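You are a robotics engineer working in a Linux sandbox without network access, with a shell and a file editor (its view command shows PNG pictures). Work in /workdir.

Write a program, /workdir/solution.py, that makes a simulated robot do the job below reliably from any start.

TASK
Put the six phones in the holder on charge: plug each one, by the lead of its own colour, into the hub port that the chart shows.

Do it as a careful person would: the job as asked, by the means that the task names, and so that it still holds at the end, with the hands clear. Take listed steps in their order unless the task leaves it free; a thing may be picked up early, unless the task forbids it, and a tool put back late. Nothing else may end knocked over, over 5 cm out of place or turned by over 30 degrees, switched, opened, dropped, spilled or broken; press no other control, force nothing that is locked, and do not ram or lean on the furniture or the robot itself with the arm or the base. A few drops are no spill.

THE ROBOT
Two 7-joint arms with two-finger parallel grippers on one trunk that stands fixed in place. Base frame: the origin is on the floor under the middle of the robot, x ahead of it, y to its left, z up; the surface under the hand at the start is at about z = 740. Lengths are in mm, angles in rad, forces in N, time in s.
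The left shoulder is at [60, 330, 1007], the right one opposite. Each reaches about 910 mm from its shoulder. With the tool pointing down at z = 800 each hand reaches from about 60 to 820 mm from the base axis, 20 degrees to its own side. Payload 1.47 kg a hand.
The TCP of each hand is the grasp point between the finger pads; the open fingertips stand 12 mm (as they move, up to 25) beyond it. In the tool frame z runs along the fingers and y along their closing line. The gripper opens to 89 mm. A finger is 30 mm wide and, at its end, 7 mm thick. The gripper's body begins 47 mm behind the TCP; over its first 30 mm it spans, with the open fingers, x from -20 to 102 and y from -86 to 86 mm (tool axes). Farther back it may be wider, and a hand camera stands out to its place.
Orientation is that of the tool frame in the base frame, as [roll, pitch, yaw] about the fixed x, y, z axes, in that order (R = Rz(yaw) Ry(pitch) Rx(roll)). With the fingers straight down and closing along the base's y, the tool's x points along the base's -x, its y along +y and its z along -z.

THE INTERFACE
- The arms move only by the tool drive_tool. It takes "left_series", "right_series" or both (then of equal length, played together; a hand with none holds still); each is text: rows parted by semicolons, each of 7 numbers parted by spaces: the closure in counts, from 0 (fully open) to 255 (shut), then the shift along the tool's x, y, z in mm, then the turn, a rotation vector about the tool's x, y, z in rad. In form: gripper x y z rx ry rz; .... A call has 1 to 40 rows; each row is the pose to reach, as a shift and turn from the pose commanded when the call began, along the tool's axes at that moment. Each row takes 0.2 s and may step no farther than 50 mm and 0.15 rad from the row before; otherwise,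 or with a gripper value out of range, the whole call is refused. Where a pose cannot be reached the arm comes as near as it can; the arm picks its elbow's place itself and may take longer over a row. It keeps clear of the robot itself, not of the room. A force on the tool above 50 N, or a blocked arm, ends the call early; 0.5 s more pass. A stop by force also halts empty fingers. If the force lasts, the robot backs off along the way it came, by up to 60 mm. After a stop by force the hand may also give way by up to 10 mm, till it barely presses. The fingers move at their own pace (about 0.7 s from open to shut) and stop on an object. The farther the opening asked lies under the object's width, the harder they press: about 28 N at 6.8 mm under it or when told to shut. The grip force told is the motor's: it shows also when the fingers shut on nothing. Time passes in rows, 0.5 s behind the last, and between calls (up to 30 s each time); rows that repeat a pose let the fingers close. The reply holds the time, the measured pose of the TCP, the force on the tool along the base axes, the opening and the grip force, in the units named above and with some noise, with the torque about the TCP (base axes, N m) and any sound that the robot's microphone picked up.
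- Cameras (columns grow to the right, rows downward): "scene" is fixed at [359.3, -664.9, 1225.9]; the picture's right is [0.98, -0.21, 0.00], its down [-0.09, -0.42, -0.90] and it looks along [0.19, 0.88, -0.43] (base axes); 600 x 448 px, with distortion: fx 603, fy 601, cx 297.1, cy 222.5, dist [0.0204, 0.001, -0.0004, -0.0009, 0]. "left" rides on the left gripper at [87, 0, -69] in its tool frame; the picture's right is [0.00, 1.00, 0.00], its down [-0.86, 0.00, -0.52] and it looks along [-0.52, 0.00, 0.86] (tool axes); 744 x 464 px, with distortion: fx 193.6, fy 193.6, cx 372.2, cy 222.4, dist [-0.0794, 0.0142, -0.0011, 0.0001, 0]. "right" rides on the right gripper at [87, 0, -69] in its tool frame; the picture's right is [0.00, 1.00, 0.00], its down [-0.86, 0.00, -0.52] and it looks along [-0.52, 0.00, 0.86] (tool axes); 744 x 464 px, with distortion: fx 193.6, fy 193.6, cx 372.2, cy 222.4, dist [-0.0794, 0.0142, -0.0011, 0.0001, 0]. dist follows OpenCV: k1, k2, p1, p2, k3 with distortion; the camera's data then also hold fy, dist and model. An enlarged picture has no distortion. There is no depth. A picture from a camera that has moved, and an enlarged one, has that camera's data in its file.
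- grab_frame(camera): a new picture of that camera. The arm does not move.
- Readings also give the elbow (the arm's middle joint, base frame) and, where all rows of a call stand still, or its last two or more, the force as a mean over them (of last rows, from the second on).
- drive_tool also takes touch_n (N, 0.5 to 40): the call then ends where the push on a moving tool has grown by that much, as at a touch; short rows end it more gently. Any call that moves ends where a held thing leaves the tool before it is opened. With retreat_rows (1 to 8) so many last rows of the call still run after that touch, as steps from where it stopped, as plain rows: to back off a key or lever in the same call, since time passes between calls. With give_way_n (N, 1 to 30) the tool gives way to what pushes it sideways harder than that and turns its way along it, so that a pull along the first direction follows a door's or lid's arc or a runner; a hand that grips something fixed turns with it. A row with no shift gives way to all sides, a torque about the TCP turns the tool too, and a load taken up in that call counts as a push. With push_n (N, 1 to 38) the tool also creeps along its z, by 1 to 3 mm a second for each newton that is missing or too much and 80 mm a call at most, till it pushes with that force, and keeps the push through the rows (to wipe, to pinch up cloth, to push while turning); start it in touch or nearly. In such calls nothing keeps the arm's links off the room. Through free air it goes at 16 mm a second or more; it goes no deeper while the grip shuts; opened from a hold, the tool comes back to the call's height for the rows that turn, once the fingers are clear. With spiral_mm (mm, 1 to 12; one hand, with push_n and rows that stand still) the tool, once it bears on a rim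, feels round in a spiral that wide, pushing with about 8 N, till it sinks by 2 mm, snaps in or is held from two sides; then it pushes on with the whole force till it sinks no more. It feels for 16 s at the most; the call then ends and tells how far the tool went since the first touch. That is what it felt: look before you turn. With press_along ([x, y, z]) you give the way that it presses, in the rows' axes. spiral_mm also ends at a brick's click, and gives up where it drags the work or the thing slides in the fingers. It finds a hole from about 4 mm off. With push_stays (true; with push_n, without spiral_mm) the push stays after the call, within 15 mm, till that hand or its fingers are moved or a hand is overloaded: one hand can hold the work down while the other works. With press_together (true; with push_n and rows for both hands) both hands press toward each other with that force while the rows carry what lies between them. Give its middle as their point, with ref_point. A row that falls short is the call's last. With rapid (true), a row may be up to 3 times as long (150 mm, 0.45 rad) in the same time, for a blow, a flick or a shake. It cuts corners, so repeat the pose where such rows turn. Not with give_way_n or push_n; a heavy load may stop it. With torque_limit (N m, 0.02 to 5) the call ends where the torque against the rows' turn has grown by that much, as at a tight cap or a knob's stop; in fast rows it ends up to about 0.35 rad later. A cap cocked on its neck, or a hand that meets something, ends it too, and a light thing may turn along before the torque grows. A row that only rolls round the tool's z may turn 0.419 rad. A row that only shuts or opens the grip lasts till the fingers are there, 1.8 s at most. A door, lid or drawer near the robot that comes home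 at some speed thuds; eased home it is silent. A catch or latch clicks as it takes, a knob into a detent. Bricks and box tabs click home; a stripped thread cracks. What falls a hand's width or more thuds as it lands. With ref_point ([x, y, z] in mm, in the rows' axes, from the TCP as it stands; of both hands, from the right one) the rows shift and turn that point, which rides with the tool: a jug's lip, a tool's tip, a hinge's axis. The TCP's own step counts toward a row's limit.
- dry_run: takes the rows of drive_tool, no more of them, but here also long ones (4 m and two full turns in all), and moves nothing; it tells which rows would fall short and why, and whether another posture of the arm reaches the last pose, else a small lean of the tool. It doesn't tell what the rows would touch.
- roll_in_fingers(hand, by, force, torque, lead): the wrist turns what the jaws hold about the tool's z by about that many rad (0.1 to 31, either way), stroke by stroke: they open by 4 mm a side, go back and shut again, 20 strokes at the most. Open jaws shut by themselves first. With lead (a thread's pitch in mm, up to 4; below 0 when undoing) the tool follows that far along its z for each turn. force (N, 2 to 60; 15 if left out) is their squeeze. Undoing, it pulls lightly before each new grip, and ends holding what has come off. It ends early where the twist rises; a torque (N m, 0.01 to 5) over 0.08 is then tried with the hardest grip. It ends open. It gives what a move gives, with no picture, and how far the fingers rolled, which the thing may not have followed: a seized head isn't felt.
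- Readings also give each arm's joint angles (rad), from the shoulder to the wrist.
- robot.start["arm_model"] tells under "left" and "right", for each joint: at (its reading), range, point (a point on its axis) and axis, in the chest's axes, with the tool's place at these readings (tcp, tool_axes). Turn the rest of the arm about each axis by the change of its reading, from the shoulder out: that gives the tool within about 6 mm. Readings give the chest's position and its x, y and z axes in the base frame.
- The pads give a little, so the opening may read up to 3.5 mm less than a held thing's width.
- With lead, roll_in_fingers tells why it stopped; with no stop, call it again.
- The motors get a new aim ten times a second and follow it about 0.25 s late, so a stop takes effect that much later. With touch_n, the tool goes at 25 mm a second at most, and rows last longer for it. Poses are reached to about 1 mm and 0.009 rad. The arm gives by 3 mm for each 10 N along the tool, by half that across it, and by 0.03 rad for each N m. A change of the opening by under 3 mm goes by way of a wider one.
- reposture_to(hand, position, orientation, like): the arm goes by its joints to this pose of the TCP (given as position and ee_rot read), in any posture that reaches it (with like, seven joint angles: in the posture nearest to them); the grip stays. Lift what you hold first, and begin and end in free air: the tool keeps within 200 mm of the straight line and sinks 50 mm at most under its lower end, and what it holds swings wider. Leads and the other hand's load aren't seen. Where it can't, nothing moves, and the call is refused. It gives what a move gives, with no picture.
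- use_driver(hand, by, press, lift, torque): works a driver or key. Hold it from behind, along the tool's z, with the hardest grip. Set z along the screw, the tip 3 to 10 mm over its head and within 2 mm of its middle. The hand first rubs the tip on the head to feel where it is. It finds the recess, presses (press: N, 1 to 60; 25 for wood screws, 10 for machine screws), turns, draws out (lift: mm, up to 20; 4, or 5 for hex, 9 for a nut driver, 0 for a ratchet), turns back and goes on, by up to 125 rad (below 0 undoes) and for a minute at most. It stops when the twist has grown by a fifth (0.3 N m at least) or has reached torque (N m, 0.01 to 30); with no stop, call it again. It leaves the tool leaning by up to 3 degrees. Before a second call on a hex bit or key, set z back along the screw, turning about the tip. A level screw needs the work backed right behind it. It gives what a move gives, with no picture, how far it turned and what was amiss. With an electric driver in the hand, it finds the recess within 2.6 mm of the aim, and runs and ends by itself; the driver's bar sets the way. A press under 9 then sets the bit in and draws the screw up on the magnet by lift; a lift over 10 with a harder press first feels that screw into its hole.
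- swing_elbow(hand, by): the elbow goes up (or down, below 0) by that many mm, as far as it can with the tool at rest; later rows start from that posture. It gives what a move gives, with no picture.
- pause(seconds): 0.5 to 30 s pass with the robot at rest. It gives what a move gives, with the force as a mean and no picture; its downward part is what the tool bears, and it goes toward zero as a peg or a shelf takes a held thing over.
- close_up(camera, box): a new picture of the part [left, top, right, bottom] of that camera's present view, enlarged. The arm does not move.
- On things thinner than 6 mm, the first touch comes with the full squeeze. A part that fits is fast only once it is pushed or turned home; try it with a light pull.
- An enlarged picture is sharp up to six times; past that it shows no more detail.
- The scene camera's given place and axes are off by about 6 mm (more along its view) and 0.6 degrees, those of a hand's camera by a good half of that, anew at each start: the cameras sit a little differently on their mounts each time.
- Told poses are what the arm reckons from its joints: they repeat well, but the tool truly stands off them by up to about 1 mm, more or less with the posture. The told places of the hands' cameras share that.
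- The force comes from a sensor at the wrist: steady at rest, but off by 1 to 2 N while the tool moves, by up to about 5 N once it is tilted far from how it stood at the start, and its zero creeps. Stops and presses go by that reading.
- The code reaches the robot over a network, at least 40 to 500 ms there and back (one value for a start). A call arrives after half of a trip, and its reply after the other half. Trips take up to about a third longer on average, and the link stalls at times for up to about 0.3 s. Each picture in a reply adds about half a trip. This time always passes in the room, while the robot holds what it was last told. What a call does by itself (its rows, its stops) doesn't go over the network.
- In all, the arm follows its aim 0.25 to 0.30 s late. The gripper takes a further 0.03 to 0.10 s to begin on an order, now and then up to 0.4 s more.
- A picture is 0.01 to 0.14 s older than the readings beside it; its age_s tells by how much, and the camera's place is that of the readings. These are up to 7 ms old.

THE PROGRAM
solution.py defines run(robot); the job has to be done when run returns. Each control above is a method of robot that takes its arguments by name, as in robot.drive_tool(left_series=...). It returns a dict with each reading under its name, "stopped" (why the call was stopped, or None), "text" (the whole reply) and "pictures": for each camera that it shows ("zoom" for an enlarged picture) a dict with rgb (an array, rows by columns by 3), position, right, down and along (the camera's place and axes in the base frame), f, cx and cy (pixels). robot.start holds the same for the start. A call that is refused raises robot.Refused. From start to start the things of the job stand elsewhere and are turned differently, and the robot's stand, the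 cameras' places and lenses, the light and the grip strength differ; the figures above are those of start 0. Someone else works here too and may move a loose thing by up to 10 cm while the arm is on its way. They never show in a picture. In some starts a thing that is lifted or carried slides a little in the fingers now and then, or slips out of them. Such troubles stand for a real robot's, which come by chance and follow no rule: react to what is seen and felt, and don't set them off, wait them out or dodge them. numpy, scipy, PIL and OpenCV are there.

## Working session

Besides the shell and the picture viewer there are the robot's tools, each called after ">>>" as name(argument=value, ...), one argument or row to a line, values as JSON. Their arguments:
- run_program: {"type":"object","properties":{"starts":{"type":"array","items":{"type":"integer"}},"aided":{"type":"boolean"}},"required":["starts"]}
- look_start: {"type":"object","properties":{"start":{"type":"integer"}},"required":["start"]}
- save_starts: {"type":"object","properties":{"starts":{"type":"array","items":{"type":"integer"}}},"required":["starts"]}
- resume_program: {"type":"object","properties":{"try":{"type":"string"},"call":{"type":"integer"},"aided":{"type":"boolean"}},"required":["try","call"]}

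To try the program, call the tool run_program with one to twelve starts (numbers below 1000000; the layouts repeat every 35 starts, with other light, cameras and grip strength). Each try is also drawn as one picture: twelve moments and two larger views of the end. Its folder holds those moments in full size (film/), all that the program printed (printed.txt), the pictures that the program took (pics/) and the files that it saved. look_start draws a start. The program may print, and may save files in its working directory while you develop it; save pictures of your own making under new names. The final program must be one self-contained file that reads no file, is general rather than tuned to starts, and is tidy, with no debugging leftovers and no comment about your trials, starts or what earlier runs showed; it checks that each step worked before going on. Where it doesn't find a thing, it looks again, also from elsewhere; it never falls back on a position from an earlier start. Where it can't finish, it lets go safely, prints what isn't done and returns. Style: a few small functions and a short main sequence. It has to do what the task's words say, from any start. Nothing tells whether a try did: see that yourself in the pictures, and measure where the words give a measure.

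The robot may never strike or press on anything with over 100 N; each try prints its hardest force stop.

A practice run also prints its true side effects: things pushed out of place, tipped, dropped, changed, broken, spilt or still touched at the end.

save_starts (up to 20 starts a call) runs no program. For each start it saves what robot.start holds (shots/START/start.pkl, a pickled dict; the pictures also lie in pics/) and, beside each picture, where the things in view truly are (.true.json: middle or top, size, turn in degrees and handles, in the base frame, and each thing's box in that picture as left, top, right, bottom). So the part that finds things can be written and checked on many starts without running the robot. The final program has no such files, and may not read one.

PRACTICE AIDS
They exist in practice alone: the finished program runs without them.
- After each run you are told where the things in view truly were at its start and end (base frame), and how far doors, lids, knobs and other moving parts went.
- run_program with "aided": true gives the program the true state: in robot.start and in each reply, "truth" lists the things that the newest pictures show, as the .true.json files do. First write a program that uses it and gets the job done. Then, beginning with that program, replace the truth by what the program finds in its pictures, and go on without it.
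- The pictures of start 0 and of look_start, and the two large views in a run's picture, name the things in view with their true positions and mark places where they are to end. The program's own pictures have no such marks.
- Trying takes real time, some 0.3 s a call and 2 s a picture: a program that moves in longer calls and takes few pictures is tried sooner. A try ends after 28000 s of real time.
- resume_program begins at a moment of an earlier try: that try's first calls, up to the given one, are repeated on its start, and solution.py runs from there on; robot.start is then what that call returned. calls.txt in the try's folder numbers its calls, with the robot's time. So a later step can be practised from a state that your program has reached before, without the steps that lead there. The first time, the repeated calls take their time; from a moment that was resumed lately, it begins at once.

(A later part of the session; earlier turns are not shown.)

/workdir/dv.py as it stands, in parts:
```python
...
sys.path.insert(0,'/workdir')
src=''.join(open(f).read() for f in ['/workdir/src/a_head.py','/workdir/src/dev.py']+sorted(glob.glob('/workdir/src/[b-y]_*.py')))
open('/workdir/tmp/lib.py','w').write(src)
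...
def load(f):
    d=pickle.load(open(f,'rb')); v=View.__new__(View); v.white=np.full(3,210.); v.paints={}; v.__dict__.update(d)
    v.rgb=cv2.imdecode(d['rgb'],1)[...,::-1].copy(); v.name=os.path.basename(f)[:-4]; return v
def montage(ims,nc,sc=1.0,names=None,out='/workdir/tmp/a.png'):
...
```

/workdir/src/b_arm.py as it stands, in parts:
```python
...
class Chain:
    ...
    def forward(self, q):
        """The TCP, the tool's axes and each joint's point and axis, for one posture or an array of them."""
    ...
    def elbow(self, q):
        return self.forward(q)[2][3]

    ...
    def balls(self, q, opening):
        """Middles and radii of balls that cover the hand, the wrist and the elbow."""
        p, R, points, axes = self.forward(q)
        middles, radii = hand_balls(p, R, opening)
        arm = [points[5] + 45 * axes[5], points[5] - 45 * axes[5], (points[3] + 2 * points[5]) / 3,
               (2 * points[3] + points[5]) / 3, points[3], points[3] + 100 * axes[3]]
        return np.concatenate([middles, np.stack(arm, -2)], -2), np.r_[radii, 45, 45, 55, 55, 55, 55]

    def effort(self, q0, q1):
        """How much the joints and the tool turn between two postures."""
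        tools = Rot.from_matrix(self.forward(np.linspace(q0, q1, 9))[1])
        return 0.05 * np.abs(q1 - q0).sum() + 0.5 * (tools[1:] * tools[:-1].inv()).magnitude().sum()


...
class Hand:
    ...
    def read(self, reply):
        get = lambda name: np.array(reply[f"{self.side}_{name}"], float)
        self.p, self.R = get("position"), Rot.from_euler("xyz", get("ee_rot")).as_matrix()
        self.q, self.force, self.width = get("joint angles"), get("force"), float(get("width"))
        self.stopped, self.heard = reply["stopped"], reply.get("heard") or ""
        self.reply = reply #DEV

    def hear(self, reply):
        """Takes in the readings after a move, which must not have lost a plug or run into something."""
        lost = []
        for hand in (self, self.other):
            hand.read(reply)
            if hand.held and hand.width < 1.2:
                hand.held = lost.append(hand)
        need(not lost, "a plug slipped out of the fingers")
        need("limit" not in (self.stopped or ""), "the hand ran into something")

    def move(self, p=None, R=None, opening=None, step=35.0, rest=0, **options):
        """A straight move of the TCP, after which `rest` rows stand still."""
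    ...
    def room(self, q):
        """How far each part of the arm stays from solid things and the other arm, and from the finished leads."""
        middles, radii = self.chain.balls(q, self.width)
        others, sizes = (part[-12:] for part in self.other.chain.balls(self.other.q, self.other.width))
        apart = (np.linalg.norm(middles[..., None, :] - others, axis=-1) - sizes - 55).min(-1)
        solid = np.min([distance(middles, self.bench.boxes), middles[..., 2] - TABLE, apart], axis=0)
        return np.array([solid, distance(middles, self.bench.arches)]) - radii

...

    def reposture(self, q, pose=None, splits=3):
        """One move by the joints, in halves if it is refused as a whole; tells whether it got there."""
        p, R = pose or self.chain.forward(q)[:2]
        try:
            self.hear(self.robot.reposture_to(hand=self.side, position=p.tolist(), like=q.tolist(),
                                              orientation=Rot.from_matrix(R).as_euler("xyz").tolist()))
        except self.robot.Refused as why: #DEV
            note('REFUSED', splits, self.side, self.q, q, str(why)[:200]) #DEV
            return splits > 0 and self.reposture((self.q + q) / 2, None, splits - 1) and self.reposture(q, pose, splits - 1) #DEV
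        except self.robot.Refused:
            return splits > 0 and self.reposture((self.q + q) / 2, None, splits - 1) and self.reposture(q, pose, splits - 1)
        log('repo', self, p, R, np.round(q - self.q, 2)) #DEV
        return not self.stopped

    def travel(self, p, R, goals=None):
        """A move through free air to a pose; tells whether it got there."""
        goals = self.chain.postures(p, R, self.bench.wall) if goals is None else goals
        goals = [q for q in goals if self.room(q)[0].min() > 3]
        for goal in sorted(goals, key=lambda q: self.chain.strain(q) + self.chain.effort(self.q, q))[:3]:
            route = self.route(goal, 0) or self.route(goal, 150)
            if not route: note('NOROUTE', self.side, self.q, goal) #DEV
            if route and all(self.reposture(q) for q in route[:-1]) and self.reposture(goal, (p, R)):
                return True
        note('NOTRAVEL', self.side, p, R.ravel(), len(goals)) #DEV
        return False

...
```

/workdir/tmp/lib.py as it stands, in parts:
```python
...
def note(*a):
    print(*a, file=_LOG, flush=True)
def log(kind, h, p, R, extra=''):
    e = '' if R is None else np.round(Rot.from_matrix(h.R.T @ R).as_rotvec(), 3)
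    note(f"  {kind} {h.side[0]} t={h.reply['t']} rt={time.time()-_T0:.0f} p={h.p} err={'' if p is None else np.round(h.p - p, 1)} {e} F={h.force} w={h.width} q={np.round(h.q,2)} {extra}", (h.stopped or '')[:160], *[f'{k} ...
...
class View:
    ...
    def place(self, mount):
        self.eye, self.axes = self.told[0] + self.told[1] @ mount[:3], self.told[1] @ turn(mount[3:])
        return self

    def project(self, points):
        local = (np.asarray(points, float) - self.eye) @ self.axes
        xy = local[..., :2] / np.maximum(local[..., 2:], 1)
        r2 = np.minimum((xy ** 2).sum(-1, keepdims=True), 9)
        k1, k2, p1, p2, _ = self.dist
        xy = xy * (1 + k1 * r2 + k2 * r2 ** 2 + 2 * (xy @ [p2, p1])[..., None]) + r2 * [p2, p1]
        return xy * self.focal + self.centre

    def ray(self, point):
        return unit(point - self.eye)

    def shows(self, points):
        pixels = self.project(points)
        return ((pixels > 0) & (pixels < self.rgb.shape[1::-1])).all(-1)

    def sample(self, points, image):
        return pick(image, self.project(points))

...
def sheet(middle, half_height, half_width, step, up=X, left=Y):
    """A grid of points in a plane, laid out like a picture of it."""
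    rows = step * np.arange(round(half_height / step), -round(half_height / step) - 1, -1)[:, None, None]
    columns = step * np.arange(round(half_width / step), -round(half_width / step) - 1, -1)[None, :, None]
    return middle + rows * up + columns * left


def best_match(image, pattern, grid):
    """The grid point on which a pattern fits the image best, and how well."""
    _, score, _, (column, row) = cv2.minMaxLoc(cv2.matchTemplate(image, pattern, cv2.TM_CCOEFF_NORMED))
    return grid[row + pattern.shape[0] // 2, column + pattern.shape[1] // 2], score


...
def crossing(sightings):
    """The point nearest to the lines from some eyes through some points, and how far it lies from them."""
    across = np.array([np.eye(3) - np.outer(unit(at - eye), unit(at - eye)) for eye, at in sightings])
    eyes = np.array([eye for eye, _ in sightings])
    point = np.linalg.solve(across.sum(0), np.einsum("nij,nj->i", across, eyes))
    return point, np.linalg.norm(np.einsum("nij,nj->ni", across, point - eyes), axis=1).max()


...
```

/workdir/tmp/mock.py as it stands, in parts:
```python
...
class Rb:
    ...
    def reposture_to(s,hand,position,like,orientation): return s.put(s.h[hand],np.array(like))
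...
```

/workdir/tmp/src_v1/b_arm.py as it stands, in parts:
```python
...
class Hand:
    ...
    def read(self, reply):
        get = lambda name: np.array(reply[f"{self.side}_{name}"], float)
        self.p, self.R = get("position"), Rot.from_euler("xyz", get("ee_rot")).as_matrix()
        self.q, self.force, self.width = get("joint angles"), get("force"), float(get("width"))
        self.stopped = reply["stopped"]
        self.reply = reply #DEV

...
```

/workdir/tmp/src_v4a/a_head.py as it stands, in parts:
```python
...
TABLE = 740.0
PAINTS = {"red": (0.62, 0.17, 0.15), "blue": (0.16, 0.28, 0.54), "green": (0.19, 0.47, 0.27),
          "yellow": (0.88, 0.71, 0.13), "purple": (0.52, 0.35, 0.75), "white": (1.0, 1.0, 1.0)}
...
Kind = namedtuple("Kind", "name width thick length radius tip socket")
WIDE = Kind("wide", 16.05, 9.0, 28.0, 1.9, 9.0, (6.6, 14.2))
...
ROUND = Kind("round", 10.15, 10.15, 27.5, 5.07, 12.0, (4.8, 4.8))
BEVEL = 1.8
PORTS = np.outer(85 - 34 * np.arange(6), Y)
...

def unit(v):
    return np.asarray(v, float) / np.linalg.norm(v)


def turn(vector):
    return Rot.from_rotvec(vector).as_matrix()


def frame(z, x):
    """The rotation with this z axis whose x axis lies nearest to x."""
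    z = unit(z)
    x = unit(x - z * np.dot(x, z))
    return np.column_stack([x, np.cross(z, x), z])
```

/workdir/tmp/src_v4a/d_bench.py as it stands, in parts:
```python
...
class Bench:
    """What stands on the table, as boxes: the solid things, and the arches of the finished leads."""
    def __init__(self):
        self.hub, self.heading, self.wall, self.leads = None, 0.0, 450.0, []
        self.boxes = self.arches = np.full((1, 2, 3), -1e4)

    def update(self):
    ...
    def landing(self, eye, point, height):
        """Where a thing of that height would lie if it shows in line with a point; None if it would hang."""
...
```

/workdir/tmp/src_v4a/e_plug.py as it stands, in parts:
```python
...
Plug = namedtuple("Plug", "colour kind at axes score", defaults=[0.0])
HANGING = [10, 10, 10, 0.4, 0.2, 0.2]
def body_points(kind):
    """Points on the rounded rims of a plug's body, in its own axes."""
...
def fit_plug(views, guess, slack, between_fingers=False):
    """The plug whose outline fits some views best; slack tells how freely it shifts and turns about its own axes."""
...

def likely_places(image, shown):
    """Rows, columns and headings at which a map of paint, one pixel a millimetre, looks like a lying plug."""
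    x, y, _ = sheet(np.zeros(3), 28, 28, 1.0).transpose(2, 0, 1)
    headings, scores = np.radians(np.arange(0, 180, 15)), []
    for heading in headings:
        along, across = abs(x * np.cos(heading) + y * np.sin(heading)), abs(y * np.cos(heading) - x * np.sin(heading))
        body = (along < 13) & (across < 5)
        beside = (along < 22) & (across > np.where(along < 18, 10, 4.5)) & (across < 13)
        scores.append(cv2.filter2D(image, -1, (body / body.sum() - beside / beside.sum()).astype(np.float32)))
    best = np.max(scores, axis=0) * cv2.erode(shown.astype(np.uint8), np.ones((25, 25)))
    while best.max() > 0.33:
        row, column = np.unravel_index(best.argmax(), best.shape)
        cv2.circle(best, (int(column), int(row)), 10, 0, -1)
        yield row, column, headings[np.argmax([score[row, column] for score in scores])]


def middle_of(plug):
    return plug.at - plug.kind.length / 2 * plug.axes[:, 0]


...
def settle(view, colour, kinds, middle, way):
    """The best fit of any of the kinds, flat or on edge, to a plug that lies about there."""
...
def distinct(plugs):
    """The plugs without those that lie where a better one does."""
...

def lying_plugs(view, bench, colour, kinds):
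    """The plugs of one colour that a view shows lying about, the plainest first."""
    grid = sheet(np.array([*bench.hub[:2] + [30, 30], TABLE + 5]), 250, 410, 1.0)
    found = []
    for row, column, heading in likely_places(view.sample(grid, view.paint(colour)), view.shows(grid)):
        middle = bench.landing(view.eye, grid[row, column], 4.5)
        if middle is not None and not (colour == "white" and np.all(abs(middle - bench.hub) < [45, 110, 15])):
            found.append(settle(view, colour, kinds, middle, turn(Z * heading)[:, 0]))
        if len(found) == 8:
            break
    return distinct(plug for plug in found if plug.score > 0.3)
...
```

```bash
cd /workdir; python3 - <<'E'
import re
def sub(f,a,b,n=1):
    s=open(f).read(); assert s.count(a)>=1,(f,a); open(f,'w').write(s.replace(a,b) if n==0 else s.replace(a,b,n))
# head
sub('src/a_head.py','BEVEL = 1.8','CABLE = Kind("cable", 4.0, 4.0, 36.0, 2.0, 0.0, None)\nBEVEL = 1.8')
sub('src/a_head.py','def unit(v):','''def attempt(step, *arguments):
    """Takes a step; returns what went wrong in it, or None."""
    try:
        step(*arguments)
    except Setback as setback:
        note('SETBACK', setback) #DEV
        return str(setback)
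    return None


def unit(v):''')
# arm
f='src/b_arm.py'
sub(f,'''    def effort(self''','''    def bulk(self, q, opening):
        """The larger of those balls, and more for the upper arm and its column."""
        middles, radii = self.balls(q, opening)
        shoulder = self.points[1]
        upper = [*np.linspace(shoulder, self.elbow(q), 3, endpoint=False), shoulder - 100 * Z, shoulder - 200 * Z]
        return np.vstack([middles[-12:], upper]), np.r_[radii[-12:], np.full(len(upper), 50)]

    def effort(self''')
sub(f,'others, sizes = (part[-12:] for part in self.other.chain.balls(self.other.q, self.other.width))','others, sizes = self.other.chain.bulk(self.other.q, self.other.width)')
sub(f,'''self.stopped, self.heard = reply["stopped"], reply.get("heard") or ""''','''self.stopped = reply["stopped"]''')
sub(f,'''        lost = []
''','''        self.bench.sounds += str(reply.get("heard"))
        lost = []
''')
s=open(f).read(); i=s.index('    def reposture(self'); j=s.index('    def travel(self')
s=s[:i]+'''    def reposture(self, q, pose=None, splits=3):
        """One move by the joints, in parts if it is refused as a whole; tells whether it got there."""
        p, R = pose or self.chain.forward(q)[:2]
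        try:
            self.hear(self.robot.reposture_to(hand=self.side, position=p.tolist(), like=q.tolist(),
                                              orientation=Rot.from_matrix(R).as_euler("xyz").tolist()))
            log('repo', self, p, R, np.round(q - self.q, 2)) #DEV
        except self.robot.Refused:
            note('REFUSED', splits, self.side, self.q, q, self.other.q) #DEV
            if splits:
                return self.reposture((self.q + q) / 2, None, splits - 1) and self.reposture(q, pose, splits - 1)
            self.move(p, R)
        return not self.stopped and np.linalg.norm(self.p - p) < 15

'''+s[j:]
open(f,'w').write(s)
sub('src/d_bench.py','self.hub, self.heading, self.wall, self.leads = None, 0.0, 450.0, []','self.hub, self.heading, self.wall, self.leads, self.sounds = None, 0.0, 450.0, [], ""')
# plug finders
f='src/e_plug.py'; s=open(f).read()
i=s.index('def likely_places'); j=s.index('def middle_of')
s=s[:i]+'''def likely_places(view, grid, colour, cable=False):
    """Points of a millimetre grid at which a view shows a plug or a free stretch of cable, with heading and score."""
    paint = view.sample(grid, view.paint(colour))
    clutter = 4 * np.max([view.sample(grid, view.paint(c)) > 0.5 for c in PAINTS], axis=0) if cable else paint
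    mean = lambda image, mask: cv2.filter2D(image.astype(np.float32), -1, mask / mask.sum())
    x, y, _ = sheet(np.zeros(3), 28, 28, 1.0).transpose(2, 0, 1)
    headings, scores = np.radians(np.arange(0, 180, 15)), []
    for heading in headings:
        along, across = abs(x * np.cos(heading) + y * np.sin(heading)), abs(y * np.cos(heading) - x * np.sin(heading))
        body = (along < 13) & (across < (1.5 if cable else 5))
        beside = (along < 22) & (across > np.where(cable | (along >= 18), 4.5 + cable, 10)) & (across < 13)
        scores.append(mean(paint, body) - mean(clutter, beside))
    best = np.max(scores, axis=0) * cv2.erode(view.shows(grid).astype(np.uint8), np.ones((25, 25)))
    while best.max() > 0.33:
        row, column = np.unravel_index(best.argmax(), best.shape)
        yield grid[row, column], headings[np.argmax([score[row, column] for score in scores])], best[row, column]
        cv2.circle(best, (int(column), int(row)), 10, 0, -1)


'''+s[j:]
i=s.index('def lying_plugs')
s=s[:i]+'''def lying_places(view, bench, colour, cable):
    """Middles, ways and scores of the likely places on the table and on what stands there."""
    grid = sheet(np.array([*bench.hub[:2] + [45, 30], TABLE + 4]), 230, 410, 1.0)
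    for at, heading, score in likely_places(view, grid, colour, cable):
        middle = bench.landing(view.eye, at, 2 if cable else 4.5)
        if middle is not None and not (colour == "white" and np.all(abs(middle - bench.hub) < [45, 110, 15])):
            yield middle, turn(Z * heading)[:, 0], score


def lying_plugs(view, bench, colour, kinds):
    """The plugs of one colour that a view shows lying about, the plainest first."""
    places = itertools.islice(lying_places(view, bench, colour, False), 8)
    return [plug for plug in distinct(settle(view, colour, kinds, at, way) for at, way, _ in places) if plug.score > 0.45]


def lying_cable(view, bench, colour):
    """Stretches of the cable of one colour that a view shows lying free on the table."""
    return [Plug(colour, CABLE, at + CABLE.length / 2 * way, frame(Z, way), 0.8 * score)
            for at, way, score in itertools.islice(lying_places(view, bench, colour, True), 30)
            if score > 0.6 and at[2] < TABLE + 4 and at[0] > bench.hub[0] - 150]


def hanging_plug(views, colour, spot, way):
    """The wide plug that two views from along a level way show hanging about a spot; or None."""
    left, fits = np.cross(Z, way), []
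    grid = sheet(spot + 20 * Z, 125, 110, 1.0, Z, left)
    for pair in itertools.product(*(list(itertools.islice(likely_places(view, grid, colour), 3)) for view in views)):
        middle, miss = crossing([(view.eye, place[0]) for view, place in zip(views, pair)])
        if miss < 4 and np.linalg.norm(middle - spot) < 150 and len(fits) < 12:
            down = (np.cos(pair[-1][1]) * Z + np.sin(pair[-1][1]) * left) * -np.sign(np.cos(pair[-1][1]))
            fits += [fit_plug(views, Plug(colour, WIDE, middle + 14 * down, frame(turn(down * roll) @ -way, down)), HANGING)
                     for roll in np.radians([0, 45, -45, 90])]
    return max((plug for plug in fits if plug.score > 0.4), key=lambda plug: plug.score, default=None)


def sideways_shift(view, plug):
    """How far across the line of sight a view shows a plug from where it is taken to be, and how plainly."""
    middle = middle_of(plug)
    axes, half = frame(view.ray(middle), Z).T[:2], np.array([17, plug.kind.width / 2 + 2])
    hull = cv2.convexHull(view.project(plug.at + body_points(plug.kind) @ plug.axes.T).round().astype(np.int32))
    shape = view.sample(sheet(middle, *half, 0.2, *axes), cv2.fillConvexPoly(np.zeros(view.rgb.shape[:2], np.float32), hull, 1))
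    grid = sheet(middle, *(half + [9, 2.4]), 0.2, *axes)
    at, score = best_match(view.sample(grid, view.paint(plug.colour)), shape, grid)
    return at - middle, score


'''
open(f,'w').write(s)
E
cat > src/f_lead.py <<'E'
class End:
    """One plug of a lead, with the socket that it belongs in, the colour round that socket and its hand."""

    def __init__(self, hand, colour, kind, at, face):
        self.hand, self.colour, self.kind, self.at, self.face, self.done = hand, colour, kind, at, face, False

    def __str__(self):
        return f"the {self.colour} lead's plug for the {'hub' if self.kind is WIDE else 'phone'}"


class Lead:
    """A lead with its two ends, the hub's first, and the hand on whose side it lies."""

    def __init__(self, hand, colour, port, socket, kind):
        self.hand, self.colour, self.moved, self.tried, self.trouble = hand, colour, False, [], "it came out again"
        self.port, self.phone = End(hand.other, colour, WIDE, port, "white"), End(hand, colour, kind, socket, colour)
        self.ends = [self.port, self.phone]

    @property
    def loose(self):
        return [end for end in self.ends if not end.done]

    @property
    def done(self):
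        return not self.loose


E
export PYTHONPATH=$PYTHONPATH:/workdir:/workdir/tmp; cat > tmp/cb.py <<'E'
from dv import *
import time
HUBS={14:(393,80),26:(493,130),9:(493,80),0:(543,130)}
ims=[];names=[]
for f in sorted(f for p in sys.argv[1].split() for f in glob.glob('runs/'+p+'.pkl')):
    st=int(f.split('start')[1].split('/')[0]); v=load(f); b=Bench(); b.hub=np.array([*HUBS.get(st,(543,30)),775.]); b.update(); c=v.name.split('_')[2]
    t=time.time(); cs=lying_cable(v,b,c); im=v.rgb.copy()
    for p in cs:
        a,e=v.project([p.at-8*p.axes[:,0],p.at-28*p.axes[:,0]]).astype(int); cv2.line(im,tuple(a),tuple(e),(255,0,255),2)
    ims.append(im); names.append(f'{st}:{v.name} {len(cs)} {time.time()-t:.1f}s')
montage(ims[:int(sys.argv[4]) if len(sys.argv)>4 else 99],int(sys.argv[2]),float(sys.argv[3]),names)
E
python3 tmp/cb.py "018_start0/*search* 018_start1/0[34]*search*" 4 0.5 16
```

```text
(no output)
```

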